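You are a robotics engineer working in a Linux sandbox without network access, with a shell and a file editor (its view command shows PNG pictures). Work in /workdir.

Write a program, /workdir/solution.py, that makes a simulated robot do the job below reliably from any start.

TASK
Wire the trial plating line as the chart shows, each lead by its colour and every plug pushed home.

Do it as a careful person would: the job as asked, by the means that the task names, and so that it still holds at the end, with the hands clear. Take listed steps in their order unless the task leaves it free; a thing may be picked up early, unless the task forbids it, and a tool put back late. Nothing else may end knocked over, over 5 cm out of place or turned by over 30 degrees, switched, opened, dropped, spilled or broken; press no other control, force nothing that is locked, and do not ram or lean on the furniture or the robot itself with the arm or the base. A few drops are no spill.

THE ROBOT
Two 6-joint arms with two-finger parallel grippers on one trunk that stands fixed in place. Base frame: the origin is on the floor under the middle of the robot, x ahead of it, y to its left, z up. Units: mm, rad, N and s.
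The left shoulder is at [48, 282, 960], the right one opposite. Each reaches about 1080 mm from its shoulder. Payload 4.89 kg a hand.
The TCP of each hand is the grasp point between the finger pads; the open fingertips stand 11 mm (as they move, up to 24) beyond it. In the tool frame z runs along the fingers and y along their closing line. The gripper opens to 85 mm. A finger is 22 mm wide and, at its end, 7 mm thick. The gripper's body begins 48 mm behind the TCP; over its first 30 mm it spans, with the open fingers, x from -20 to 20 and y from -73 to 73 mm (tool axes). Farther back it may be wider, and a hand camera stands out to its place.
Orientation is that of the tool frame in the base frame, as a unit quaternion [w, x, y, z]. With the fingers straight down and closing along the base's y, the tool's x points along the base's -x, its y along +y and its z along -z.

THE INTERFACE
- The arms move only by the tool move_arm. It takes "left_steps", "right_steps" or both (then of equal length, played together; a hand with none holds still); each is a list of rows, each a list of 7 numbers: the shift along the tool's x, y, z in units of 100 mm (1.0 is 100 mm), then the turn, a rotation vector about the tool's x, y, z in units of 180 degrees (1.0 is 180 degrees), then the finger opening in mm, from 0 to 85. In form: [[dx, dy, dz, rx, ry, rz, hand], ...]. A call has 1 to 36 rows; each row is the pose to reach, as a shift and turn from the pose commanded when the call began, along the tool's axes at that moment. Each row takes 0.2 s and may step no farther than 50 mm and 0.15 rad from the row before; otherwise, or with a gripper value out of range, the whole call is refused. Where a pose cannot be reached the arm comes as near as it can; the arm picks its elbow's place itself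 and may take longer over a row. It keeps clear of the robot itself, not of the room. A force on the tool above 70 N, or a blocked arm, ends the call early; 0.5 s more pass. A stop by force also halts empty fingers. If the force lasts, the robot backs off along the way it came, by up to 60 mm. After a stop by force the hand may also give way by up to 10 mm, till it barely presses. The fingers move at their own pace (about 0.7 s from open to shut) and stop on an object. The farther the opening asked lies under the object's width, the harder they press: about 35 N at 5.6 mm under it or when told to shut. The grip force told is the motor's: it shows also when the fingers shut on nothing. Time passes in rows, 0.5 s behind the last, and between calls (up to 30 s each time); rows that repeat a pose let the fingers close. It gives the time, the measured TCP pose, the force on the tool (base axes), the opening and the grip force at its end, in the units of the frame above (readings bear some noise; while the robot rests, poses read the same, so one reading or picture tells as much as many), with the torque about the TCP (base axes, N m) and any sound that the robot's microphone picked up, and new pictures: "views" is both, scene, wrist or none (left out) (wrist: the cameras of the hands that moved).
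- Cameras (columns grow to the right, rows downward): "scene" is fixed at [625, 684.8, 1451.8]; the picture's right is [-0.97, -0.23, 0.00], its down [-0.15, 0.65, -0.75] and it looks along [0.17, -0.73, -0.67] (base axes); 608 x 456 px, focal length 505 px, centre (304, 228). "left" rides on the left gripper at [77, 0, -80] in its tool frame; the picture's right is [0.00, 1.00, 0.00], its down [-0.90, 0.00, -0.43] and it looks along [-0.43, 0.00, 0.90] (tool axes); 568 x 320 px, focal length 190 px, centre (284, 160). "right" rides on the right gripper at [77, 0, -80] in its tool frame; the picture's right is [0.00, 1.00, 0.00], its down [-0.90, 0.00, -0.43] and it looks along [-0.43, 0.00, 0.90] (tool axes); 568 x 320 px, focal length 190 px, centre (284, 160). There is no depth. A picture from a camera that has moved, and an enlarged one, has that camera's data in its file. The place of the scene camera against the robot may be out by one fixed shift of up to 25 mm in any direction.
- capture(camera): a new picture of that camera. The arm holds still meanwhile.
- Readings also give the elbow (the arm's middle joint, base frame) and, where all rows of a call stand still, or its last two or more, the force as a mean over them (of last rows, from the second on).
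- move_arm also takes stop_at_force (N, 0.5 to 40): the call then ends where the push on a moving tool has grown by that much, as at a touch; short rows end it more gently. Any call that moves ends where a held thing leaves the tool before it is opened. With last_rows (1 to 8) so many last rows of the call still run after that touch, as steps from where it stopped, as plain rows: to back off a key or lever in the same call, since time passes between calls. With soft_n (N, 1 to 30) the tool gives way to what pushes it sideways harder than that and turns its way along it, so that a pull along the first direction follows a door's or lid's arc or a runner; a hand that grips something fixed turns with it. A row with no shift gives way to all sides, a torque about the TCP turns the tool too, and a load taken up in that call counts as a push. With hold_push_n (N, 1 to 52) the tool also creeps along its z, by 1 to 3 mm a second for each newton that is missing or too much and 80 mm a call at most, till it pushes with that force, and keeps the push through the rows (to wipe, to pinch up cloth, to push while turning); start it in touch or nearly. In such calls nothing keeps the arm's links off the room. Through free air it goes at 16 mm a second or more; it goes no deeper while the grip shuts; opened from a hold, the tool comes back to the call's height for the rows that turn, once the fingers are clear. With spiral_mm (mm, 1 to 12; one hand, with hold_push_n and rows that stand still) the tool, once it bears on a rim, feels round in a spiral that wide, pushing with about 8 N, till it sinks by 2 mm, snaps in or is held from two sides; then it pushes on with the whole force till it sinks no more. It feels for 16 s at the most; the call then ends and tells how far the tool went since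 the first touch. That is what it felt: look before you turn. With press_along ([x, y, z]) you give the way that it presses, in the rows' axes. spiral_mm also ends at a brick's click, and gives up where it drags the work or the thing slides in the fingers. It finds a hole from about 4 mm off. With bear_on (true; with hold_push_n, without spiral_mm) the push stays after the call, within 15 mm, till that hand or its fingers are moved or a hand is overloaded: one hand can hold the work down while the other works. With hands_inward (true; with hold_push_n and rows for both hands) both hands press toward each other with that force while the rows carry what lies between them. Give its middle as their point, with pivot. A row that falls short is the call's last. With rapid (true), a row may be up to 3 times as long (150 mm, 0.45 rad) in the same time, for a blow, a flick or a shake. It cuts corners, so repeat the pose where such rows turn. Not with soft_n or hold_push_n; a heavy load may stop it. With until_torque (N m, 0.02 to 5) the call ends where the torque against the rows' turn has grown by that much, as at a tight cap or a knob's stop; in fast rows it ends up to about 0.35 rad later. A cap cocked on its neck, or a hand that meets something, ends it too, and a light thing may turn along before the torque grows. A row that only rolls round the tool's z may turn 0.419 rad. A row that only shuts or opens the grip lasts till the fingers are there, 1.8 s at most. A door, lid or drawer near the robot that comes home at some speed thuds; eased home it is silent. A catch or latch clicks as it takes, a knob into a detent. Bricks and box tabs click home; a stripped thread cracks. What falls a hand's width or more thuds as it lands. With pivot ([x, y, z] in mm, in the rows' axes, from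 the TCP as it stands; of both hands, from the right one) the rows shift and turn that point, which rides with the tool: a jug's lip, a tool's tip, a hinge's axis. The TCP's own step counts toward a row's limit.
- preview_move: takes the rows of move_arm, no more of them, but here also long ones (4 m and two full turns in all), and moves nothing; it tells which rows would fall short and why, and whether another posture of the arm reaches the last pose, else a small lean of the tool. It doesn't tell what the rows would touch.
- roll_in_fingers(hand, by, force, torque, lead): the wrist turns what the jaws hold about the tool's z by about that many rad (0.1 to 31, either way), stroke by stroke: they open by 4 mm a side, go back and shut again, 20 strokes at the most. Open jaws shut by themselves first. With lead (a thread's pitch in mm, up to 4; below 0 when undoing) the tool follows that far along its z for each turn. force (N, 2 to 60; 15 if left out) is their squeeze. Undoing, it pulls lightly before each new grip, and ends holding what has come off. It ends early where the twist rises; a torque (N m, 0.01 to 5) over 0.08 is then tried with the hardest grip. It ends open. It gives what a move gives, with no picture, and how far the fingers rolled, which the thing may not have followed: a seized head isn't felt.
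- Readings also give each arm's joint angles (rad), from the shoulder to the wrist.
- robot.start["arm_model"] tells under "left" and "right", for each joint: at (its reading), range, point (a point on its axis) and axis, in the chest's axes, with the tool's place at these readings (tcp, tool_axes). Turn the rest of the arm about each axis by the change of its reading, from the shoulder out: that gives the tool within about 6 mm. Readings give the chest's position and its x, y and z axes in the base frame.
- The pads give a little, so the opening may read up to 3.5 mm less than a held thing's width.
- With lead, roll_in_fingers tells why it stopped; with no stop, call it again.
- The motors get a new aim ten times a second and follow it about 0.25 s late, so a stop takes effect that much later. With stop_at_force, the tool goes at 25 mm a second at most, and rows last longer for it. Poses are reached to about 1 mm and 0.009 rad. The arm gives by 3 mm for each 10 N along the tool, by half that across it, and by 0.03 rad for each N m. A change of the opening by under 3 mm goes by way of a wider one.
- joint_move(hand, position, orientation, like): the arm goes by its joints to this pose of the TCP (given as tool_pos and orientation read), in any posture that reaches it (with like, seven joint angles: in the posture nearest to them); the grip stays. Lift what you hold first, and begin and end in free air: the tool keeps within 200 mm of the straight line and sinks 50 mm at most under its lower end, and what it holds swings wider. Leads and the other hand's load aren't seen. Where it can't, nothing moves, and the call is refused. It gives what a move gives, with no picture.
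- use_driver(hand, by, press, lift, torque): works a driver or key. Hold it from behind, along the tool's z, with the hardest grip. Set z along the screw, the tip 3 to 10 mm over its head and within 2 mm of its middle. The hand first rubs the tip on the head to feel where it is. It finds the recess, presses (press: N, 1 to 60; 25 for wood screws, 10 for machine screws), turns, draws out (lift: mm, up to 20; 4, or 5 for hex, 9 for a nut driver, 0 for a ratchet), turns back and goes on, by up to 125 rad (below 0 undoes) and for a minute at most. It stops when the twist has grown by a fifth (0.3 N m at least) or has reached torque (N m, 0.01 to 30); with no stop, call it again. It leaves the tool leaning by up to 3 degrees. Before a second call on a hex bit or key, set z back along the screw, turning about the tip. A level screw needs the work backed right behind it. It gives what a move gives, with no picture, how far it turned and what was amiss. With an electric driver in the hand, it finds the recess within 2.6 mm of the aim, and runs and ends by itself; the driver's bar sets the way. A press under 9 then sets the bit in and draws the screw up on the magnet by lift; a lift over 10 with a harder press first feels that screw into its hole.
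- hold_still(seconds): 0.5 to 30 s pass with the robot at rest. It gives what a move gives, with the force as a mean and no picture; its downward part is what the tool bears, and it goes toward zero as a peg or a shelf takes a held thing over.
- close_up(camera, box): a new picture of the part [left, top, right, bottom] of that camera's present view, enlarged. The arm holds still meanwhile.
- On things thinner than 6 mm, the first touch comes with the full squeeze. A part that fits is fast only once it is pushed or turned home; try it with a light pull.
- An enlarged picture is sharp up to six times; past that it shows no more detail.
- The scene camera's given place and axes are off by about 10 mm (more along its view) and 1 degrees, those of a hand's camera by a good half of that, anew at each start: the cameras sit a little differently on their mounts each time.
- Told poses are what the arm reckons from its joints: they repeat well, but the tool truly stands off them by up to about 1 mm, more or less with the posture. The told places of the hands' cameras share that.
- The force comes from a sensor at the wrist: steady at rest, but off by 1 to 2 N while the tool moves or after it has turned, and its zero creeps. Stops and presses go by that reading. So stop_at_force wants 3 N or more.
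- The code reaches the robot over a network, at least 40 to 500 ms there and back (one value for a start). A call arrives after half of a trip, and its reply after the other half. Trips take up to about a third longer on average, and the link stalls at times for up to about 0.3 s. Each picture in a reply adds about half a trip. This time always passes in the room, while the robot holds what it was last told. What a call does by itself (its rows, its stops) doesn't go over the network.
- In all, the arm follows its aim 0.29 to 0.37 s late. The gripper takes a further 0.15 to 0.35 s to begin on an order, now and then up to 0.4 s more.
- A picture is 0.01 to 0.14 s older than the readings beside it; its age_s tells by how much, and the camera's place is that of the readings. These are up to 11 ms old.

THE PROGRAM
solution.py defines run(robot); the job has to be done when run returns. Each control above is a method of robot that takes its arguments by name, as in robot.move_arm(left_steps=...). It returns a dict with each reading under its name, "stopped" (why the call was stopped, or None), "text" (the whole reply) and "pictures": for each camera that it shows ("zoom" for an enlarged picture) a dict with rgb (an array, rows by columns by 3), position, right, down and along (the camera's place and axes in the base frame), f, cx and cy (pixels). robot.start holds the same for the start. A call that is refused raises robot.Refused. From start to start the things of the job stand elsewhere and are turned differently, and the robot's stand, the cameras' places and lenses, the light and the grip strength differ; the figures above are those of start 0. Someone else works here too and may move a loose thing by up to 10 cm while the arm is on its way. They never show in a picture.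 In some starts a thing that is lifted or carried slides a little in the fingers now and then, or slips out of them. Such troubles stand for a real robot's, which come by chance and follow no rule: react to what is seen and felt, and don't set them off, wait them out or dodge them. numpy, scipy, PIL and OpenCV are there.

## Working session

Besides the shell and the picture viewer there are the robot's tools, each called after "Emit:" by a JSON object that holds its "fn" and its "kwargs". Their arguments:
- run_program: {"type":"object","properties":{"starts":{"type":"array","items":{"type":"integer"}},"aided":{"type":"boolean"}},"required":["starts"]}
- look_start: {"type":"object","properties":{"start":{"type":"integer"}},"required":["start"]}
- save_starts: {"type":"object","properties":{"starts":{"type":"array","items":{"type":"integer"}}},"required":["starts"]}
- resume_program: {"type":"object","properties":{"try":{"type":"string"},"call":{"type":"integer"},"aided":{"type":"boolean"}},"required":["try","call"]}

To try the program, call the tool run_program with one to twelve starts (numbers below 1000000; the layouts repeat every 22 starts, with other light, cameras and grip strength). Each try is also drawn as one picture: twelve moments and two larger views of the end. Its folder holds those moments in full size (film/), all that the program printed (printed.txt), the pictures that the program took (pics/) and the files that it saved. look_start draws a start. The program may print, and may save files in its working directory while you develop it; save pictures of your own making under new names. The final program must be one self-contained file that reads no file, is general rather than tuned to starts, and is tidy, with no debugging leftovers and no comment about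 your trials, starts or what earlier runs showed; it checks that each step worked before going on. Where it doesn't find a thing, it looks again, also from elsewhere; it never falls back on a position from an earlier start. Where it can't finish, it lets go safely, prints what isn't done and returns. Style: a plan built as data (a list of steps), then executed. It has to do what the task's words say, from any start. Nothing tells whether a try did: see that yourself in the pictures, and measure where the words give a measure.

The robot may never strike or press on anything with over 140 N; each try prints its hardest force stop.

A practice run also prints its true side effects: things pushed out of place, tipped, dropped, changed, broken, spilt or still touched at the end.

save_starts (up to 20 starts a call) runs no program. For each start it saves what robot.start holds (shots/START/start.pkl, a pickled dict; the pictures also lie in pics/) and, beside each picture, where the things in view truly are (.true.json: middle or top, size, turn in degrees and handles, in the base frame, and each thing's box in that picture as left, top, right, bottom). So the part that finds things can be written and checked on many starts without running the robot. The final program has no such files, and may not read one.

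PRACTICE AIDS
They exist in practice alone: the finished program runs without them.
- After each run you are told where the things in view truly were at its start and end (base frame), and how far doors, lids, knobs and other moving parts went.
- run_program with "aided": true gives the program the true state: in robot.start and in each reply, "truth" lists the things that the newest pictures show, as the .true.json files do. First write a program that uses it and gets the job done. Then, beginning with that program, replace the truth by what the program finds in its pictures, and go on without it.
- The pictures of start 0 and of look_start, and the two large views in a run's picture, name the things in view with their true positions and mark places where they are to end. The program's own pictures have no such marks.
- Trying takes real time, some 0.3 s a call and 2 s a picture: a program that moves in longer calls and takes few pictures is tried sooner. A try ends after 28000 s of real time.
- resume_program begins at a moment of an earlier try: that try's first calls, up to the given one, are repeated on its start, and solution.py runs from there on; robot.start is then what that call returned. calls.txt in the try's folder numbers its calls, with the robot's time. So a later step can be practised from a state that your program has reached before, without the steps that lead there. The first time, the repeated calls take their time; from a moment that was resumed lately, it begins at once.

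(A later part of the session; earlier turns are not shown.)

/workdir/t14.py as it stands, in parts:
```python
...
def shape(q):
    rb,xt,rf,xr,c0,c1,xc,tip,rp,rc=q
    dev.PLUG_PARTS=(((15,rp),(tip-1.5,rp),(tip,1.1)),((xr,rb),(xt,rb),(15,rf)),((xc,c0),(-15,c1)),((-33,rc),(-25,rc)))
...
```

```bash
cd /workdir && cat src/30_bench.py; cat dev.py lg.sh maps.py ed.py build.py t16.py mont.py; ls runs
```

```text
# ------------------------------------------------------------ cameras, sockets and the chart

def matched_features(views):
    """Rows of (view, view, its ray, its ray) for the features that two standpoints both show."""
    sift = cv2.SIFT_create(900, contrastThreshold=0.03, enable_precise_upscale=True)
    rays, marks = {}, {}
    for index, view in enumerate(views):
        keys, found = sift.detectAndCompute(cv2.cvtColor(view.rgb, cv2.COLOR_RGB2GRAY), None)
        fine = [k for k, key in enumerate(keys) if key.size < 12]
        if len(fine) > 10:
            flat = (np.array([keys[k].pt for k in fine]) - view.centre) / view.f
            rays[index], marks[index] = np.c_[flat, np.ones(len(flat))], found[fine]
    matches = []
    for i, j in itertools.combinations(rays, 2):
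        if norm(views[i].place - views[j].place) > 40.0:
            matches += [[i, j, *rays[i][best.queryIdx], *rays[j][best.trainIdx]]
                        for best, second in cv2.BFMatcher().knnMatch(marks[i], marks[j], 2)
                        if best.distance < 0.75 * second.distance]
    return np.array(matches).reshape(-1, 8)


def calibrate(views):
    """A hand camera's mounting error, and the places of the features that gave it."""
    matches = matched_features(views)
    places, axes, focal = (np.array([getattr(view, name) for view in views])
                           for name in ("place", "axes", "f"))

    def sight_lines(mount, rows):
        true_places, true_axes = places + axes @ mount[:3], axes @ turn(mount[3:], 1.0)
        for index, ray in ((rows[:, 0], rows[:, 2:5]), (rows[:, 1], rows[:, 5:])):
            index = index.astype(int)
            yield (true_places[index], unit(np.einsum("nij,nj->ni", true_axes[index], ray)),
                   focal[index])

    def misses(mount, rows):
        (a, ray_a, f_a), (b, ray_b, f_b) = sight_lines(mount, rows)
        normal_a, normal_b = np.cross(b - a, ray_a), np.cross(b - a, ray_b)
        return (normal_a * ray_b).sum(1) / np.hypot(norm(normal_a) / f_b, norm(normal_b) / f_a)

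    mount = np.zeros(6)
    for limit in (15.0, 2.0):
        good = matches[abs(misses(mount, matches)) < limit]
        if len(good) < 300:
            raise Trouble("too little is seen to calibrate a camera")
        mount = least_squares(misses, mount, args=(good,), loss="cauchy", f_scale=limit / 5).x
    (a, ray_a, _), (b, ray_b, _) = sight_lines(mount, good)
    normal = np.cross(ray_a, ray_b)
    depth = (np.cross(b - a, ray_b) * normal).sum(1) / (norm(normal) ** 2 + 1e-12)
    return mount, (a + depth[:, None] * ray_a)[(norm(normal) > 0.2) & (depth > 150) & (depth < 900)]


def upright_plane(points):
    """The upright plane that holds the most points: their middle, and the way left along it."""
    best = points[:0]
    for ahead in heading(np.arange(-30.0, 30.1, 0.25)):
        depth = points @ ahead
        ranked = np.sort(depth)
        start = ranked[np.argmax(np.searchsorted(ranked, ranked + 5.0) - np.arange(len(ranked)))]
        best = max(best, points[(depth >= start) & (depth <= start + 5.0)], key=len)
    left = unit(np.array([np.polyfit(best[:, 1], best[:, 0], 1)[0], 1.0, 0.0]))
    ends = np.percentile((best - best.mean(0)) @ left, [1, 99])
    return best.mean(0) + ends.mean() * left, left


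def roundness(rgb, radius):
    """For each pixel, the share of the pattern within the radius that is rings about it."""
    image = rgb[..., 0].astype(np.float32) - 128.0
    distance = norm(np.moveaxis(np.mgrid[-radius:radius + 1, -radius:radius + 1], 0, -1))

    def total(values, kernel):
        return cv2.filter2D(values, -1, kernel.astype(np.float32))

    def energy(kernel):
        return total(image, kernel) ** 2 / float(kernel.sum())

    disc = distance < radius + 0.5
    level = energy(disc)
    rings = sum(energy(np.round(distance) == r) for r in range(radius + 1))
    return (rings - level) / (total(image ** 2, disc) - level + 20.0 * float(disc.sum()))


def peaks(score, radius, least):
    """The local maxima as (row, column), to a fraction of a pixel, the highest first."""
    top = (score == cv2.dilate(score, np.ones((2 * radius + 1,) * 2))) & (score > least)
    found = []
    for row, column in sorted(np.argwhere(top[1:-1, 1:-1]) + 1, key=lambda at: -score[tuple(at)]):
        lines = np.array([score[row - 1:row + 2, column], score[row, column - 1:column + 2]])
        found.append([row, column] + lines @ [-0.5, 0, 0.5] / (lines @ [-1, 2, -1] + 1e-9))
    return found


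def find_sockets(views, points):
    """The sockets from left to right, as rings on the plane of the instruments' fronts."""
    middle, left = upright_plane(points)
    scale, spots = 0.6, []
    for view in views:
        corner = middle + ((view.place - middle) @ left + 180.0) * left + 100.0 * Z
        pixels = view.pixels(grid(corner, -scale * Z, -scale * left, 330, 600))
        score = roundness(cv2.GaussianBlur(sample(view.rgb, pixels), (0, 0), 0.8),
                          round((RING_RADIUS + 2.0) / scale))
        whole = view.shows(pixels - 15) & view.shows(pixels + 15)
        spots += [corner - scale * (row * Z + column * left)
                  for row, column in peaks(score * whole, 12, 0.64)]
    spots = np.reshape(sorted(spots, key=lambda spot: -spot @ left), (-1, 3))
    spots = spots[abs(spots[:, 2] - np.median(np.r_[spots[:, 2], middle[2]])) < 6.0]
    groups = np.split(spots, np.flatnonzero(np.diff(spots @ left) < -RING_RADIUS) + 1)
    if len(groups) != SOCKET_COUNT:
        raise Trouble(f"{len(groups)} sockets are seen, not {SOCKET_COUNT}")
    return np.array([np.median(group, axis=0) for group in groups])


def ink_colour(rgb):
    """The name of a printed colour, given relative to the paper's."""
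    hue, saturation, value = cv2.cvtColor(np.float32([[rgb]]), cv2.COLOR_RGB2HSV)[0, 0]
    if saturation * value < 0.15:
        return "black" if value < 0.6 else None
    hues = {"red": 0.0, "yellow": 52.0, "green": 135.0, "blue": 222.0}
    return min(hues, key=lambda colour: abs(wrap(hues[colour] - hue)))


def read_chart(view):
    """The colour of the wire that leaves each of the chart's terminals, from left to right.

    The chart's terminals stand in the order of the sockets. Just under them, a level line
    crosses all the wires, which show as evenly spaced narrow strokes on the paper.
    """
    middle = view.rays(np.array(view.rgb.shape[1::-1]) / 2.0)
    down = np.cross(Y, unit(middle * [1, 0, 1]))
    plane = grid(view.place + view.f * middle - 160 * down + 284 * Y, down, -Y / 2, 320, 1136)
    image = cv2.blur(sample(view.rgb, view.pixels(plane)).astype(np.float32), (3, 3)) + 1.0
    ink = image / cv2.morphologyEx(image, cv2.MORPH_CLOSE, np.ones((1, 31)))
    readings = []
    for line in ink:
        darkest = line.min(1)
        edges = np.flatnonzero(np.diff(np.r_[0, darkest < 0.65, 0])).reshape(-1, 2)
        strokes = [a + darkest[a:b].argmin() for a, b in edges]
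        for first in range(len(strokes) - SOCKET_COUNT + 1):
            row = strokes[first:first + SOCKET_COUNT]
            if np.diff(row).max() < 1.6 * np.diff(row).min():
                colours = tuple(ink_colour(line[at]) for at in row)
                if all(colours.count(colour) == 2 for colour in COLOURS):
                    readings.append(colours)
    best = max(readings, key=readings.count, default=None)
    if readings.count(best) < 4:
        raise Trouble("the chart can't be read")
    return best


import glob, pickle, sys, time
exec(''.join(open(f).read() for f in sorted(glob.glob('/workdir/src/*.py'))))
from mont import mont
np.set_printoptions(suppress=True,precision=2,linewidth=200)
def load(run):
    out=[]
    with open(f'/workdir/runs/{run}/log.pkl','rb') as F:
        while True:
            try: t,v,p=pickle.load(F)
            except Exception: return out
            if isinstance(v,dict) and 'rgb' in v: v=View(**v)
            out.append((t,v,p))
def views_of(d): return [View(**{**v,'rgb':cv2.imdecode(v['rgb'],1)}) for v in d['views']]
def runs(n): return sorted((f.split('/')[-1] for f in glob.glob(f'/workdir/runs/{n}_*')),key=lambda s:int(s.split('start')[1].split('_')[0]))
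grep -v -E "options|survey |inspect |\] touch" runs/$1/log.txt | sed -e 's/; the commanded.*//' | cut -c1-${2:-150}
import sys,glob,cv2
from mont import mont
fs=sorted(glob.glob(f'runs/{sys.argv[1]}/d*_map.jpg'))
if len(sys.argv)>2: fs=[f for f in fs if int(sys.argv[2])<=int(f.split('/')[-1][1:4])<=int(sys.argv[3])]
n=len(fs); sc=.36 if n>8 else .55
mont([cv2.copyMakeBorder(cv2.resize(cv2.imread(f)[:,70:-70],None,fx=sc,fy=sc,interpolation=cv2.INTER_AREA),1,1,1,1,0) for f in fs],'v/a.png',3 if n>8 else 2,labels=[f.split('/')[-1][1:4] for f in fs])
def ed(f,*pairs):
    import glob
    f=glob.glob(f'/workdir/src/{f}_*.py')[0]; s=open(f).read()
    for a,b in zip(pairs[::2],pairs[1::2]):
        if isinstance(a,tuple):
            i=s.index(a[0]); j=s.index(a[1],i) if a[1] else len(s); s=s[:i]+b+s[j:]
        else:
            assert s.count(a)==1,(s.count(a),a); s=s.replace(a,b)
    open(f,'w').write(s)
import glob,sys
final=len(sys.argv)>1
s=''.join(open(f).read() for f in sorted(glob.glob('/workdir/src/*.py')) if not(final and '90_' in f))
if final: s=''.join(l for l in s.splitlines(True) if '#DEV' not in l)
open('/workdir/solution.py','w').write(s); compile(s,'s','exec'); print(s.count('\n'),'lines')
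import dev
from dev import *
dev.dev_log=lambda j,*a: print(*map(dev._s,a))
C=pickle.load(open('cal007.pkl','rb')); ims=[]
O=np.array([905,-40,740.])
class R: start=pickle.load(open('shots/0/start.pkl','rb'))
for r in runs('007'):
    L=load(r); t0=time.time()
    fix=lambda v: replace(v,place=v.place-C[r][v.hand][1]-O).corrected(C[r][v.hand][0])
    V=[fix(v) for t,v,p in L if t=='survey']
    job=Job(R); job.rig.origin=O
    job.wood={h:np.median(np.concatenate([sample(v.rgb,v.pixels(grid([-250,v.place[1]-100,0],5*X,5*Y,40,40))).reshape(-1,3) for v in V if v.hand==h]),0) for h in SIDE}
    job.map=m=Map(V,job.wood,np.array([-390,-640]),np.array([0,640])); job.corners=m.keep_to_bench()
    job.loose={c:m.plugs(c) for c in COLOURS}
    job.connections=[Connection(k+1,c,np.array([0,y,45.])) for k,(c,y) in enumerate(zip('yellow red yellow blue red black blue green green black'.split(),[373,317,223,157,35,-35,-152,-218,-317,-384]))]
    print(r,job.corners,[len(v) for v in job.loose.values()],job.rig.told_offset if r=='007_start1' else '')
    c,st=plan_next(job,[],np.random.default_rng(0))
    for s in st: print('  ',s.action.__name__,*map(dev._s,s.arguments))
    print(time.time()-t0)
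    for c in ():
        W=sorted(ways_to_go_on(job,c,np.random.default_rng(0)),key=lambda w:w[0]); print('    ',c,[(round(w[0]),w[1][0].arguments[0][0],dev._s(w[1][-1].arguments[-1])[:8]) for w in W[:5]])
import sys, cv2, numpy as np
def mont(ims, out, cols=3, scale=1, labels=None):
    H=max(i.shape[0] for i in ims); W=max(i.shape[1] for i in ims)
    rows=(len(ims)+cols-1)//cols
    m=np.zeros((rows*H,cols*W,3),np.uint8)
    for k,i in enumerate(ims):
        r,c=divmod(k,cols); m[r*H:r*H+i.shape[0],c*W:c*W+i.shape[1]]=i
        if labels: 
            cv2.putText(m,str(labels[k]),(c*W+4,r*H+16),0,0.5,(0,0,0),3); cv2.putText(m,str(labels[k]),(c*W+4,r*H+16),0,0.5,(255,255,255),1)
    if scale!=1: m=cv2.resize(m,None,fx=scale,fy=scale,interpolation=cv2.INTER_AREA if scale<1 else cv2.INTER_CUBIC)
    cv2.imwrite(out,m)
if __name__=='__main__':
    mont([cv2.imread(f) for f in sys.argv[3:]],sys.argv[1],int(sys.argv[2]),labels=[f.split('/')[-1] for f in sys.argv[3:]])
003_start0
004_start0
004_start13
004_start5
005_start0
006_start0
007_start1
007_start12
007_start14
007_start19
007_start2
007_start7
008_start0
008_start1
009_start0
009_start14
```

```bash
cd /workdir && export OPENBLAS_NUM_THREADS=1; sh lg.sh 009_start0 | cut -c1-170 | head -150
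```

```text
[0] look_around 0
[28] locate_sockets 0
[43] study_chart 0
[63] MAP d001_map [-308. -618.  590.] - - - - - - - - - -
[63] pick_up left <yellow [-87. 149.   6.] yaw -10.0 pitch 0.0>
[74]  fit d002_pick <yellow [-85.9 149.8   6.3] yaw -6.8 pitch 0.6> 0.78
[85] lift_lead left <yellow [-100.1   24.6  561.7] yaw -30.2 pitch 60.0>
[106]  truth [-110.5   32.2  540.4] [(array([-97.9,  25.7, 564.2]), 150), (array([-127.9,   33.7,  101.2]), 3)]
[106]  truth [-110.5   32.2  540.4] [(array([-97.9,  24.7, 564.2]), 150), (array([-127.9,   33.7,  101.2]), 3)]
[106]  truth [-110.5   32.2  540.4] [(array([-97.9,  25.7, 564.2]), 150), (array([-127.9,   33.7,  101.2]), 3)]
[106]  truth [-110.5   32.2  540.4] [(array([-97.9,  25.7, 564.2]), 150), (array([-127.9,   33.7,  101.2]), 3)]
[106] lay_lead left <yellow [-193.5  488.9    6.5] yaw 80.0 pitch 0.0>
[115]  truth [-187.2  518.3  532. ] [(array([-172.9,  519.7,  555.2]), 150)]
[115]  truth [-187.2  518.3  532. ] [(array([-172.9,  519.7,  555.2]), 150)]
[115]  truth [-187.2  518.3  532. ] [(array([-172.9,  519.7,  555.2]), 150)]
[128] plug_in left yellow3
[128]  fit d003_held <yellow [-133.6  222.4   58. ] yaw -0.6 pitch 0.8> 0.71
[128]  held [ 0.5 -0.7 -0.4] 1.09 -0.63 12.70
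[136]  touch x [ 4.6 -0.  -0.4]
[142]  push it sank and bears again,  snap [7.8, -0.1, -0.2]
[142]  depth [18.7 -0.2  0.2]
[149]  fit d004_measure3 <yellow [-14.8 222.9  45.6] yaw -0.3 pitch -0.2> 0.73
[159] MAP d005_map [-308. -594.  590.] - - 0.7 - - - - - - -
[159] pick_up left <yellow [-217.  474.    6.] yaw 70.0 pitch 0.0>
[170]  fit d006_pick <yellow [-216.1  475.1    7.2] yaw 70.8 pitch 0.1> 0.78
[181] carry left <yellow [-135.   372.6   58. ] yaw 0.0 pitch 0.0>
[190] plug_in left yellow1
[190]  fit d007_held <yellow [-133.9  372.    57.2] yaw 0.4 pitch 0.1> 0.77
[190]  held [ 1.   0.1 -0.6] 0.34 0.76 12.70
[199]  touch x [ 9.8 -0.  -0. ]
[203]  push it sank and bears again,  snap [7.3, 0.2, 0.5]
[203]  depth [18.2  0.2  0.6]
[210]  fit d008_measure1 <yellow [-15.  372.9  45.7] yaw -0.1 pitch 0.1> 0.71
[219] MAP d009_map [-308. -617.  590.] 1.2 - 0.3 - - - - - - -
[219] pick_up left <red [-128. -126.    6.] yaw -10.0 pitch 0.0>
[233]  fit d010_pick <red [-125.9 -127.5    7.2] yaw -10.3 pitch -0.0> 0.77
[244] lift_lead left <red [-81.6 -17.2 561.7] yaw -32.0 pitch 60.0>
[267]  truth [-93.7 -11.2 540.6] [(array([-102.9,    3.7,  101.2]), 3), (array([-81.9, -18.3, 564.2]), 150)]
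[267]  truth [-93.7 -11.2 540.6] [(array([-102.9,    3.7,  101.2]), 3), (array([-81.9, -18.3, 564.2]), 150)]
[267]  truth [-93.7 -11.2 540.6] [(array([-102.9,    3.7,  101.2]), 3), (array([-81.9, -18.3, 564.2]), 150)]
[267]  truth [-93.7 -11.2 540.6] [(array([-102.9,    3.7,  101.2]), 3), (array([-81.9, -18.3, 564.2]), 150)]
[267] lay_lead left <red [-184.     2.7    6.5] yaw -90.0 pitch 0.0>
[274]  truth [-183.7  -27.3  530.3] [(array([-174.9,   -8.3,   92.2]), 6), (array([-171.9,  -35.3,  553.2]), 150)]
[274]  truth [-183.7  -27.3  530.3] [(array([-180.9,   -9.3,   91.2]), 5), (array([-171.9,  -35.3,  553.2]), 150)]
[274]  truth [-183.7  -27.3  530.3] [(array([-184.9,   -9.3,   91.2]), 4), (array([-171.9,  -35.3,  553.2]), 150)]
[287] plug_in left red2
[287]  fit d011_held <red [-132.9  317.3   58.4] yaw 0.0 pitch 0.5> 0.71
[287]  held [ 0.6 -0.1 -0.5] 0.38 0.07 12.70
[296]  touch x [10.4 -0.1 -0. ]
[300]  push it sank and bears again,  snap [7.6, -0.1, -0.2]
[300]  depth [18.8 -0.2 -0.3]
[308]  fit d012_measure2 <red [-14.8 316.8  45.6] yaw 0.2 pitch 0.0> 0.66
[318] MAP d013_map [-308. -623.  590.] 1.5 0.5 0.0 - - - - - - -
[318] pick_up left <red [-194.   24.    6.] yaw -75.0 pitch 0.0>
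[329]  fit d014_pick <red [-193.2   22.5    6.7] yaw -72.8 pitch -0.0> 0.76
[340] carry left <red [-135.    35.1   58. ] yaw 0.0 pitch 0.0>
[345] plug_in left red5
[345]  fit d015_held <red [-134.8   35.    57.3] yaw -0.8 pitch 0.8> 0.63
[345]  held [ 0.5 -0.1 -0.8] 0.66 -0.45 12.70
[354]  touch x [ 7.3 -0.3  0.5]
[358]  push it sank and bears again,  snap [8.6, -0.6, -0.1]
[358]  depth [19.2 -0.9  0.6]
[366]  fit d016_measure5 <red [-14.4  34.3  44.7] yaw 0.4 pitch -0.5> 0.64
[376] MAP d017_map [-308. -619.  591.] 1.1 0.1 0.6 - -0.6 - - - - -
[376] pick_up right <blue [-206. -266.    6.] yaw 10.0 pitch 0.0>
[387]  fit d018_pick <blue [-203.8 -264.8    6.3] yaw 10.6 pitch 0.3> 0.79
[399] lift_lead right <blue [-157.7 -379.4  561.7] yaw 0.1 pitch 60.0>
[420]  truth [-169.9 -377.7  540.1] [(array([-154.9, -377.3,  565.2]), 150), (array([-184.9, -386.3,  103.2]), 3)]
[420]  truth [-169.9 -377.7  540.1] [(array([-154.9, -377.3,  565.2]), 150), (array([-184.9, -386.3,  103.2]), 3)]
[420]  truth [-169.9 -377.7  540.1] [(array([-154.9, -377.3,  565.2]), 150), (array([-184.9, -386.3,  103.2]), 3)]
[420]  truth [-169.9 -377.7  540.1] [(array([-154.9, -377.3,  565.2]), 150), (array([-184.9, -386.3,  103.2]), 3)]
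[420] lay_lead right <blue [-181.4   44.1    6.5] yaw 50.0 pitch 0.0>
[428]  truth [-160.8   67.   530.8] [(array([-147.9,   74.7,  555.2]), 150), (array([-174.9,   25.7,   95.2]), 5)]
[428]  truth [-160.8   67.   530.8] [(array([-148.9,   74.7,  556.2]), 150), (array([-174.9,   32.7,   95.2]), 4)]
[428]  truth [-160.8   67.   530.8] [(array([-148.9,   74.7,  556.2]), 150), (array([-173.9,   37.7,   94.2]), 4)]
[441] plug_in right blue7
[441]  fit d019_held <blue [-134.1 -151.5   56.8] yaw -0.2 pitch 0.8> 0.77
[441]  held [ 1.5  0.9 -0.6] 1.21 0.03 12.70
[449]  touch x [ 1.7 -0.3 -0. ]
[456]  push it sank and bears again,  snap [7.9, 0.0, 0.3]
[456]  depth [18.4 -0.2  1.6]
[463]  fit d020_measure7 <blue [ -15.1 -151.4   44.4] yaw 0.2 pitch -0.1> 0.77
[472] MAP d021_map [-308. -622.  590.] 1.2 0.4 0.7 - -0.1 - -0.5 - - -
[472] pick_up left <blue [-194.   19.    6.] yaw 65.0 pitch 0.0>
[484]  fit d022_pick <blue [-193.1   20.4    6.7] yaw 64.7 pitch 0.2> 0.78
[495] carry left <blue [-135.   156.7   58. ] yaw 0.0 pitch 0.0>
[505] plug_in left blue4
[505]  fit d023_held <blue [-131.9  156.4   57. ] yaw 0.7 pitch 3.8> 0.74
[505]  held [ 2.3 -0.  -0.8] 3.98 0.38 12.70
[514]  touch x [ 7.8 -0.1 -0.2]
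[520]  push it sank and bears again,  snap [10.4, -0.2, 0.3]
[520]  depth [21.5 -0.2  0.1]
[527]  fit d024_measure4 <blue [-14.4 156.7  45.6] yaw 0.2 pitch -0.0> 0.73
[537] MAP d025_map [-308. -620.  590.] 1.4 0.3 1.0 0.0 -0.8 - 0.0 - - -
[537] draw_cable left <green [-99.5 387.    6. ] yaw 10.0 pitch 0.0> [-112.8   41.     0. ]
[554]  pinch 3.20
[575] MAP d026_map [-308. -621.  590.] 0.6 -0.2 1.0 0.3 -0.3 - 0.3 - - -
[575] draw_cable left <green [-201.7  253.5    6. ] yaw -2.5 pitch 0.0> [-20.8 118.2   0. ]
[583]  near d027_near
[583] TROUBLE the green cable doesn't lie free where it was seen
[593] MAP d028_map [-308. -576.  591.] 1.5 0.7 0.9 -0.3 0.8 - -0.0 - - -
[593] draw_cable left <green [-238.1  263.8    6. ] yaw -32.5 pitch 0.0> [ 20.8 118.2   0. ]
[611]  pinch 3.20
[632]  fit d029_measure1 <yellow [-16.6 372.8  45.6] yaw -0.0 pitch -0.3> 0.55
[632] MAP d030_map [-308. -622.  590.] 1.6 0.7 0.4 -0.4 0.0 - -0.5 - - -
[632] pick_up right <black [-84. 219.   6.] yaw -5.0 pitch 0.0>
[647]  fit d031_pick <black [-83.9 219.1   6. ] yaw -6.7 pitch 0.6> 0.62
[647] TROUBLE the fingers have no room beside the black plug
[659] MAP d032_map [-308. -578.  591.] 1.4 0.4 0.2 -0.4 0.6 - 0.2 - - -
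[659] draw_cable left <green [-104.3  327.5    6. ] yaw -27.5 pitch 0.0> [-120.    0.    0.]
[679]  pinch 3.20
[685] TROUBLE the lead caught or slipped (stopped in row 6 (left hand): the force on the tool changed by as much as was asked
```

View /workdir/start0/pics/000_scene.png

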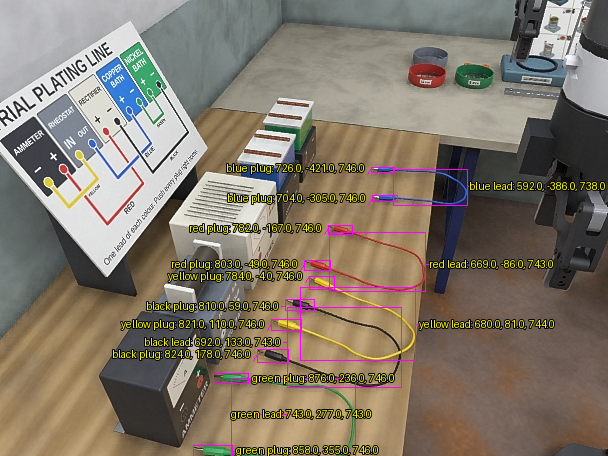

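```bash
cd /workdir && export OPENBLAS_NUM_THREADS=1; python3 maps.py 009_start0 1 26; ls runs/009_start14 | head -20; ls runs/009_start14/film; cat shots/3/pics/*scene.true.json | head -c 2500
```

```text
calls.txt
d001_map.jpg
d002_pick.jpg
d003_held.jpg
d004_measure5.jpg
d005_map.jpg
d006_pick.jpg
d007_held.jpg
d008_measure2.jpg
d009_map.jpg
d010_pick.jpg
d011_held.jpg
d012_measure4.jpg
d013_map.jpg
d014_pick.jpg
d015_held.jpg
d016_measure7.jpg
d017_map.jpg
d018_pick.jpg
d019_held.jpg
00_0s.png
01_93s.png
02_242s.png
03_375s.png
04_501s.png
05_648s.png
06_813s.png
07_819s.png
08_957s.png
09_1115s.png
10_1121s.png
11_1260s.png
{"time_s": 0.0, "things": [{"name": "red lead", "centre": [755.0, -100.0, 743.0], "corners": [[847.0, -29.0, 746.0], [689.0, -70.0, 742.0], [708.0, -155.0, 742.0], [861.0, -148.0, 746.0]], "top_z": 746.0, "box": [232, 278, 327, 337]}, {"name": "red plug", "centre": [873.0, -26.0, 746.0], "size": [13.0, 13.0, 56.0], "yaw": -83.0, "tilt": 90, "foot_top_z": [740.0, 753.0], "box": [304, 272, 328, 280]}, {"name": "red plug", "centre": [886.0, -145.0, 746.0], "size": [13.0, 13.0, 56.0], "yaw": -83.0, "tilt": 90, "foot_top_z": [740.0, 753.0], "box": [326, 309, 351, 319]}, {"name": "yellow lead", "centre": [695.0, -21.0, 744.0], "corners": [[650.0, 33.0, 742.0], [624.0, -46.0, 744.0], [784.0, -95.0, 746.0], [802.0, 23.0, 746.0]], "top_z": 746.0, "box": [199, 266, 284, 310]}, {"name": "yellow plug", "centre": [828.0, 19.0, 746.0], "size": [13.0, 13.0, 56.0], "yaw": -99.0, "tilt": 90, "foot_top_z": [740.0, 753.0], "box": [280, 263, 304, 269]}, {"name": "yellow plug", "centre": [810.0, -99.0, 746.0], "size": [13.0, 13.0, 56.0], "yaw": -99.0, "tilt": 90, "foot_top_z": [739.0, 754.0], "box": [284, 300, 311, 308]}, {"name": "blue lead", "centre": [649.0, -203.0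, 743.0], "corners": [[634.0, -136.0, 742.0], [575.0, -188.0, 742.0], [688.0, -312.0, 746.0], [764.0, -220.0, 746.0]], "top_z": 746.0, "box": [184, 332, 288, 408]}, {"name": "blue plug", "centre": [784.0, -236.0, 746.0], "size": [13.0, 13.0, 56.0], "yaw": -129.0, "tilt": 90, "foot_top_z": [740.0, 753.0], "box": [288, 352, 316, 365]}, {"name": "blue plug", "centre": [708.0, -329.0, 746.0], "size": [13.0, 13.0, 56.0], "yaw": -129.0, "tilt": 90, "foot_top_z": [740.0, 753.0], "box": [256, 405, 287, 421]}, {"name": "green lead", "centre": [700.0, 300.0, 743.0], "corners": [[645.0, 349.0, 742.0], [638.0, 261.0, 742.0], [792.0, 229.0, 746.0], [805.0, 348.0, 746.0]], "top_z": 746.0, "box": [193, 191, 259, 222]}, {"name": "green plug", "centre": [831.0, 345.0, 746.0], "size": [13.0, 13.0, 56.0], "yaw": -97.0, "tilt": 90, "foot_top_z": [740.0, 753.0], "box": [256, 189, 276, 194]}, {"name": "green plug", "centre": [817.0, 226.0, 746.0], "size": [13.0, 13.0, 56.0], "yaw": -97.0, "tilt": 90, "foot_top_z": [740.0, 753.0], "box": [259, 213, 280, 218]}, {"name": "black lead", "centre": [717.0, 128.0, 743.0], "corners": [[661.0, 176.0, 742.0], [654.0, 91.0, 742.0], [811.0, 59.0, 746.0], [822.0, 178.0, 746.0]], "top_z": 746.0, "box": [205, 225, 280, 264]}, {"name": "black plug", "centre": [848.0, 176.0, 746.0], "size": [13.0, 13.0,
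```

View /workdir/v/a.png

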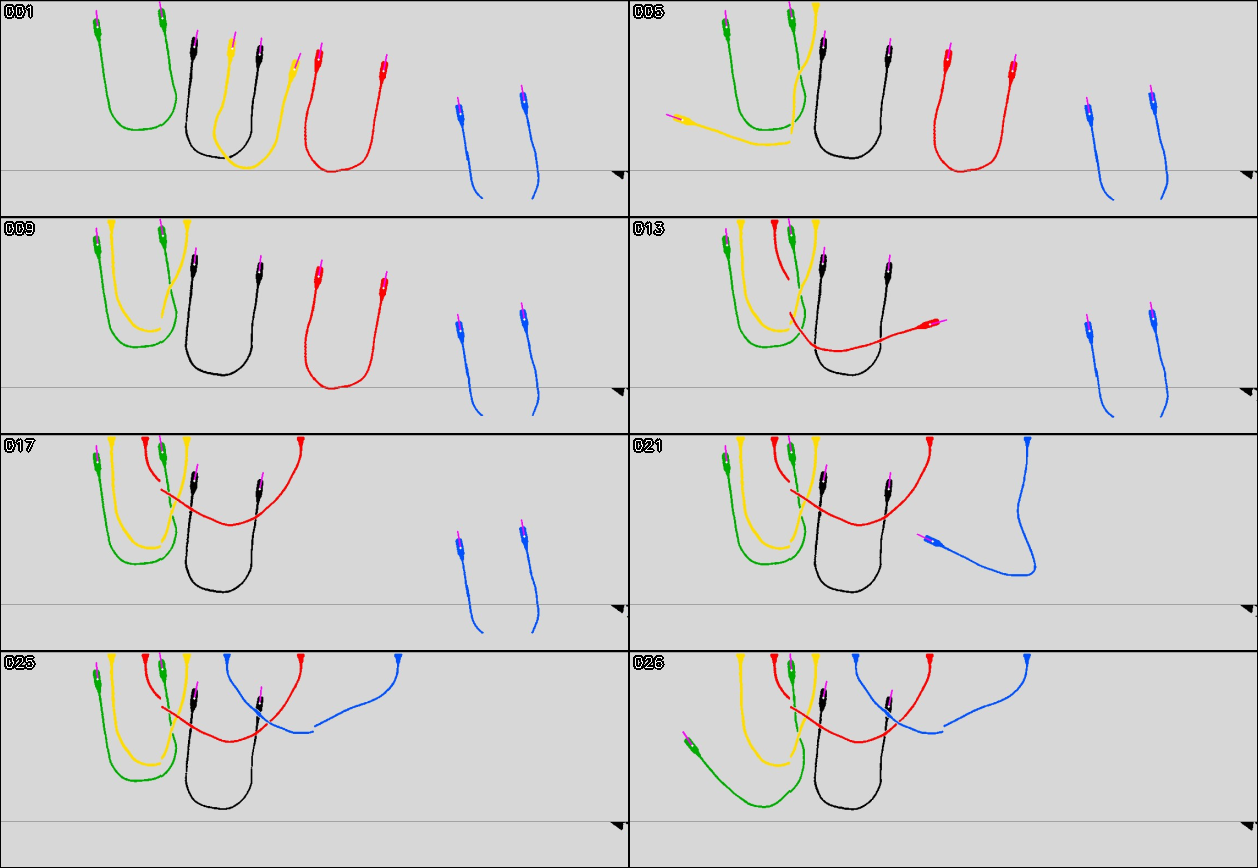

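```bash
cd /workdir && grep -h TROUBLE runs/009_start14/log.txt | cut -c1-330; sh lg.sh 009_start14 | sed -n '38,62p'; awk 'NR>=178 && NR<=186' runs/009_start14/calls.txt | cut -c1-250; cat kin.py | head -60
```

```text
[589] TROUBLE the lead caught or slipped (stopped in row 24 (left hand): the force on the tool changed by as much as was asked; the commanded pose now lies on the row's line, as far along as the tool got)
[749] TROUBLE the lead caught or slipped (stopped in row 25 (right hand): the force on the tool changed by as much as was asked; the commanded pose now lies on the row's line, as far along as the tool got)
[915] TROUBLE the left hand fell short of its place
[943] TROUBLE the lead caught or slipped (stopped in row 6 (left hand): the force on the tool changed by as much as was asked; the commanded pose now lies on the row's line, as far along as the tool got)
[962] TROUBLE the left hand fell short of its place
[974] TROUBLE the left hand fell short of its place
[986] TROUBLE the yellow cable doesn't lie free where it was seen
[998] TROUBLE the left hand fell short of its place
[1030] TROUBLE the lead caught or slipped (stopped in row 7 (left hand): the force on the tool changed by as much as was asked; the commanded pose now lies on the row's line, as far along as the tool got)
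[1187] TROUBLE the lead caught or slipped (stopped in row 12 (left hand): the force on the tool changed by as much as was asked; the commanded pose now lies on the row's line, as far along as the tool got)
[242]  truth [-135.2 -279.5  540.1] [(array([-125.9, -290. ,  564.1]), 149), (array([-150.9, -273. ,  102.1]), 3)]
[242]  truth [-135.2 -279.5  540.1] [(array([-125.9, -290. ,  564.1]), 149), (array([-150.9, -273. ,  102.1]), 3)]
[242]  truth [-135.2 -279.5  540.1] [(array([-125.9, -290. ,  564.1]), 149), (array([-150.9, -273. ,  102.1]), 3)]
[242]  truth [-135.2 -279.5  540.1] [(array([-125.9, -290. ,  564.1]), 149), (array([-150.9, -273. ,  102.1]), 3)]
[242] lay_lead left <blue [-193.5 -109.1    6.5] yaw -80.0 pitch 0.0>
[248]  truth [-187.8 -138.9  530.4] [(array([-176.9, -148. ,  554.1]), 150), (array([-191.9, -168. ,   95.1]), 9)]
[248]  truth [-187.8 -138.9  530.4] [(array([-176.9, -148. ,  554.1]), 150), (array([-193.9, -164. ,   94.1]), 8)]
[248]  truth [-187.8 -138.9  530.4] [(array([-176.9, -148. ,  554.1]), 150), (array([-195.9, -160. ,   94.1]), 8)]
[259] plug_in left blue4
[259]  fit d011_held <blue [-133.4  156.7   58. ] yaw 0.0 pitch 0.1> 0.72
[259]  held [ 2.3 -0.1 -0.7] 0.08 -0.10 12.80
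[266]  touch x [ 7.7 -0.1 -0.4]
[271]  push it sank and bears again,  snap [9.2, 0.0, -0.3]
[271]  depth [20.4  0.1 -0.6]
[277]  fit d012_measure4 <blue [-14.6 157.6  46.2] yaw -0.3 pitch 0.0> 0.72
[283] MAP d013_map [-308. -632.  591.] - 0.8 - -0.3 -0.5 - - - - -
[283] pick_up right <blue [-198. -107.    6.] yaw -65.0 pitch 0.0>
[291]  fit d014_pick <blue [-196.7 -108.1    6.1] yaw -66.7 pitch 0.2> 0.79
[301] carry right <blue [-135.  -152.5   58. ] yaw 0.0 pitch 0.0>
[306] plug_in right blue7
[306]  fit d015_held <blue [-134.8 -151.3   56.9] yaw 1.0 pitch 1.8> 0.64
[306]  held [ 0.4  1.4 -0.2] 2.31 1.30 12.80
[313]  touch x [2.2 0.4 0.2]
[320]  push it sank and bears again,  snap [8.3, 0.1, 0.3]
[320]  depth [18.7  0.4  1.3]
178 330.3 s close_up
179 333.3 s move_arm
180 333.4 s close_up
181 333.6 s close_up
182 333.8 s close_up
183 334.1 s close_up
184 341.6 s move_arm
185 341.7 s close_up
186 344.4 s move_arm
import pickle, numpy as np
from base import *
def margin(h,p,R):
    sg=1 if h=='left' else -1
    w=p-242*R[:,2]-np.array([60,420*sg,960.])
    r=np.hypot(w[0],w[1]); 
    a=np.arctan2(w[1],w[0])+sg*np.arcsin(134/r)
    n=np.array([-np.sin(a),np.cos(a),0]); e=np.array([np.cos(a),np.sin(a),0])
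    k=np.cross(R[:,2],n); k/=np.linalg.norm(k)
    q=w-100*k
    return 817-np.hypot(q@e,q[2])
if __name__=='__main__':
    s=pickle.load(open('shots/0/start.pkl','rb'))
    print(margin('left',np.array(s['left_tool_pos']),quat_R(s['left_orientation'])), 817-np.hypot(np.hypot(413.6-60,383.2-420),409))
    for tilt in (0,20,30):
      for yaw in (-90,-40,0,40,90):
        print(tilt,yaw,[ (x,min([y for y in range(-600,600,10) if margin('left',np.array([x,y,765.]),toolR(yaw,tilt))>15] or [999])) for x in (650,700,750,800,850,900,950)])
```

```bash
cd /workdir && sh lg.sh 009_start14 120 | grep -v truth | awk -F'[][]' '$2>=540 && $2<=1000' | grep -v -E "held|touch|depth|push it|measure"; awk '$2>=900 && $2<=916' runs/009_start14/calls.txt; python3 kin.py | head -11
```

```text
[545] lift_lead left <green [-37.5 440.1 561.7] yaw -1.2 pitch 60.0>
[589] TROUBLE the lead caught or slipped (stopped in row 24 (left hand): the force on the tool changed by as much as was
[606] MAP d029_map [-309. -594.  592.] - 0.5 - -0.1 1.3 0.2 0.4 - - -0.1
[606] pick_up left <green [-105.  427.    6.] yaw -25.0 pitch 0.0>
[616]  fit d030_pick <green [-104.3  427.5    7.2] yaw -23.7 pitch 0.3> 0.73
[625] lift_lead left <green [-204.3  287.3  561.7] yaw -14.8 pitch 60.0>
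[647] lay_lead left <green [-240.1  124.8    6.5] yaw 80.0 pitch 0.0>
[664] set_down left
[682] MAP d031_map [-308. -632.  591.] - 0.3 - 0.4 -0.7 -0.1 0.9 - - -0.4
[682] pick_up right <green [-180. -243.    6.] yaw -40.0 pitch 0.0>
[692]  fit d032_pick <green [-179.  -242.7    5.8] yaw -39.5 pitch 0.4> 0.76
[702] lift_lead right <green [-238.7  161.5  561.7] yaw 42.0 pitch 60.0>
[749] TROUBLE the lead caught or slipped (stopped in row 25 (right hand): the force on the tool changed by as much as wa
[765] MAP d033_map [-309. -596.  593.] - 0.7 - -0.2 1.5 0.6 0.7 - - -0.1
[765] pick_up right <green [-265.  123.    6.] yaw 70.0 pitch 0.0>
[776]  fit d034_pick <green [-266.9  123.8    5. ] yaw 72.4 pitch 0.7> 0.74
[786] lift_lead right <green [-171.3 -238.   561.7] yaw 12.2 pitch 60.0>
[813] lay_lead right <green [-193.5 -484.7    6.5] yaw -80.0 pitch 0.0>
[830] plug_in right green8
[856] MAP d037_map [-309. -632.  591.] - 0.7 - -0.6 -1.1 0.1 0.6 0.3 - -0.2
[856] pick_up right <green [-214. -457.    6.] yaw -70.0 pitch 0.0>
[865]  fit d038_pick <green [-212.4 -457.5    6. ] yaw -69.8 pitch 0.2> 0.75
[874] carry right <green [-135.  -317.3   58. ] yaw 0.0 pitch 0.0>
[884] plug_in right green9
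[909] MAP d041_map [-308. -632.  591.] - 0.2 - -0.1 -0.8 0.2 0.1 0.6 -0.1 -0.4
[909] draw_cable left <yellow [-95.6  14.9   6. ] yaw -25.0 pitch 0.0> [-38.3 -32.1   0. ]
[915] TROUBLE the left hand fell short of its place
[921] MAP d043_map [-309. -599.  593.] - 0.6 - 0.1 1.9 1.1 0.9 -0.0 -0.2 -0.3
[921] draw_cable left <yellow [-103.6  154.6    6. ] yaw -29.7 pitch 0.0> [-122.6  102.8    0. ]
[934]  pinch 3.30
[943] TROUBLE the lead caught or slipped (stopped in row 6 (left hand): the force on the tool changed by as much as was 
[957] MAP d045_map [-309. -596.  592.] - 0.3 - -0.5 1.7 0.3 0.7 0.5 0.3 0.0
[957] draw_cable left <yellow [-111.7   37.2    6. ] yaw -27.5 pitch 0.0> [-150.4  -54.7    0. ]
[962] TROUBLE the left hand fell short of its place
[969] MAP d047_map [-309. -596.  592.] - 0.6 - -0.2 1.6 0.1 0.9 0.0 -0.2 -0.1
[969] draw_cable left <yellow [-110.7   37.2    6. ] yaw -32.5 pitch 0.0> [-150.4   54.7    0. ]
[974] TROUBLE the left hand fell short of its place
[981] MAP d049_map [-309. -596.  592.] - 0.5 - 0.1 2.0 0.5 1.1 0.1 -0.0 -0.5
[981] draw_cable left <yellow [-91.6 148.3   6. ] yaw -30.5 pitch 0.0> [-80.  138.6   0. ]
[986]  near d050_near
[986] TROUBLE the yellow cable doesn't lie free where it was seen
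[993] MAP d052_map [-308. -598.  592.] - 0.7 - -0.1 2.0 0.7 1.1 -0.5 -0.4 -0.4
[993] draw_cable left <yellow [-111.7   37.2    6. ] yaw -30.0 pitch 0.0> [-150.4  -54.7    0. ]
[998] TROUBLE the left hand fell short of its place
429 901.4 s move_arm
430 903.3 s move_arm
431 903.4 s close_up
432 905.6 s move_arm
433 905.7 s close_up
434 905.9 s close_up
435 906.1 s close_up
436 906.3 s close_up
437 909.3 s move_arm
438 909.5 s close_up
439 909.7 s close_up
440 909.9 s close_up
441 910.1 s close_up
442 915.1 s move_arm
275.16441851700074 275.0883835900913
0 -90 [(650, -270), (700, -220), (750, -170), (800, -110), (850, -30), (900, 70), (950, 230)]
0 -40 [(650, -270), (700, -220), (750, -170), (800, -110), (850, -30), (900, 70), (950, 230)]
0 0 [(650, -270), (700, -220), (750, -170), (800, -110), (850, -30), (900, 70), (950, 230)]
0 40 [(650, -270), (700, -220), (750, -170), (800, -110), (850, -30), (900, 70), (950, 230)]
0 90 [(650, -270), (700, -220), (750, -170), (800, -110), (850, -30), (900, 70), (950, 230)]
20 -90 [(650, -350), (700, -300), (750, -250), (800, -190), (850, -110), (900, -10), (950, 150)]
20 -40 [(650, -370), (700, -330), (750, -280), (800, -230), (850, -170), (900, -100), (950, 0)]
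20 0 [(650, -330), (700, -290), (750, -250), (800, -200), (850, -140), (900, -70), (950, 10)]
20 40 [(650, -270), (700, -230), (750, -180), (800, -130), (850, -70), (900, 0), (950, 100)]
20 90 [(650, -180), (700, -140), (750, -80), (800, -20), (850, 60), (900, 160), (950, 310)]
```

```bash
cd /workdir && tail -n 14 runs/009_start0/calls.txt; cat runs/009_start0/printed.txt | cut -c1-200; ls runs/009_start0 | grep -v '^d0'; ls runs/009_start0/film
```

```text
322 675.0 s move_arm
323 677.1 s move_arm
324 678.9 s move_arm
325 685.3 s move_arm
326 687.7 s move_arm
327 691.2 s move_arm
328 693.3 s move_arm
329 700.7 s move_arm
330 702.7 s move_arm
331 704.1 s move_arm
332 711.4 s move_arm
333 713.1 s move_arm
334 714.5 s move_arm
335 715.7 s move_arm
The chart, from left to right: yellow, red, yellow, blue, red, black, blue, green, green, black
draw_cable: the green cable doesn't lie free where it was seen
pick_up: the fingers have no room beside the black plug
draw_cable: the lead caught or slipped (stopped in row 6 (left hand): the force on the tool changed by as much as was asked; the commanded pose now lies on the row's line, as far along as the tool got
Stopped: a cable hangs on the left hand
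Not done: black plug in socket 6 from the left; green plug in socket 8 from the left; green plug in socket 9 from the left; black plug in socket 10 from the left
calls.txt
film
film.png
log.pkl
log.txt
pics
printed.txt
solution.py
00_0s.png
01_54s.png
02_106s.png
03_117s.png
04_197s.png
05_269s.png
06_329s.png
07_421s.png
08_429s.png
09_511s.png
10_602s.png
11_716s.png
```

```bash
cd /workdir && python3 -c "
import cv2
a=cv2.imread('runs/009_start0/film.png'); print(a.shape); h=a.shape[0]
cv2.imwrite('v/a.png',cv2.resize(a[int(h*0.6):],None,fx=0.8,fy=0.8,interpolation=cv2.INTER_AREA))"
```

```text
(1000, 1280, 3)
```

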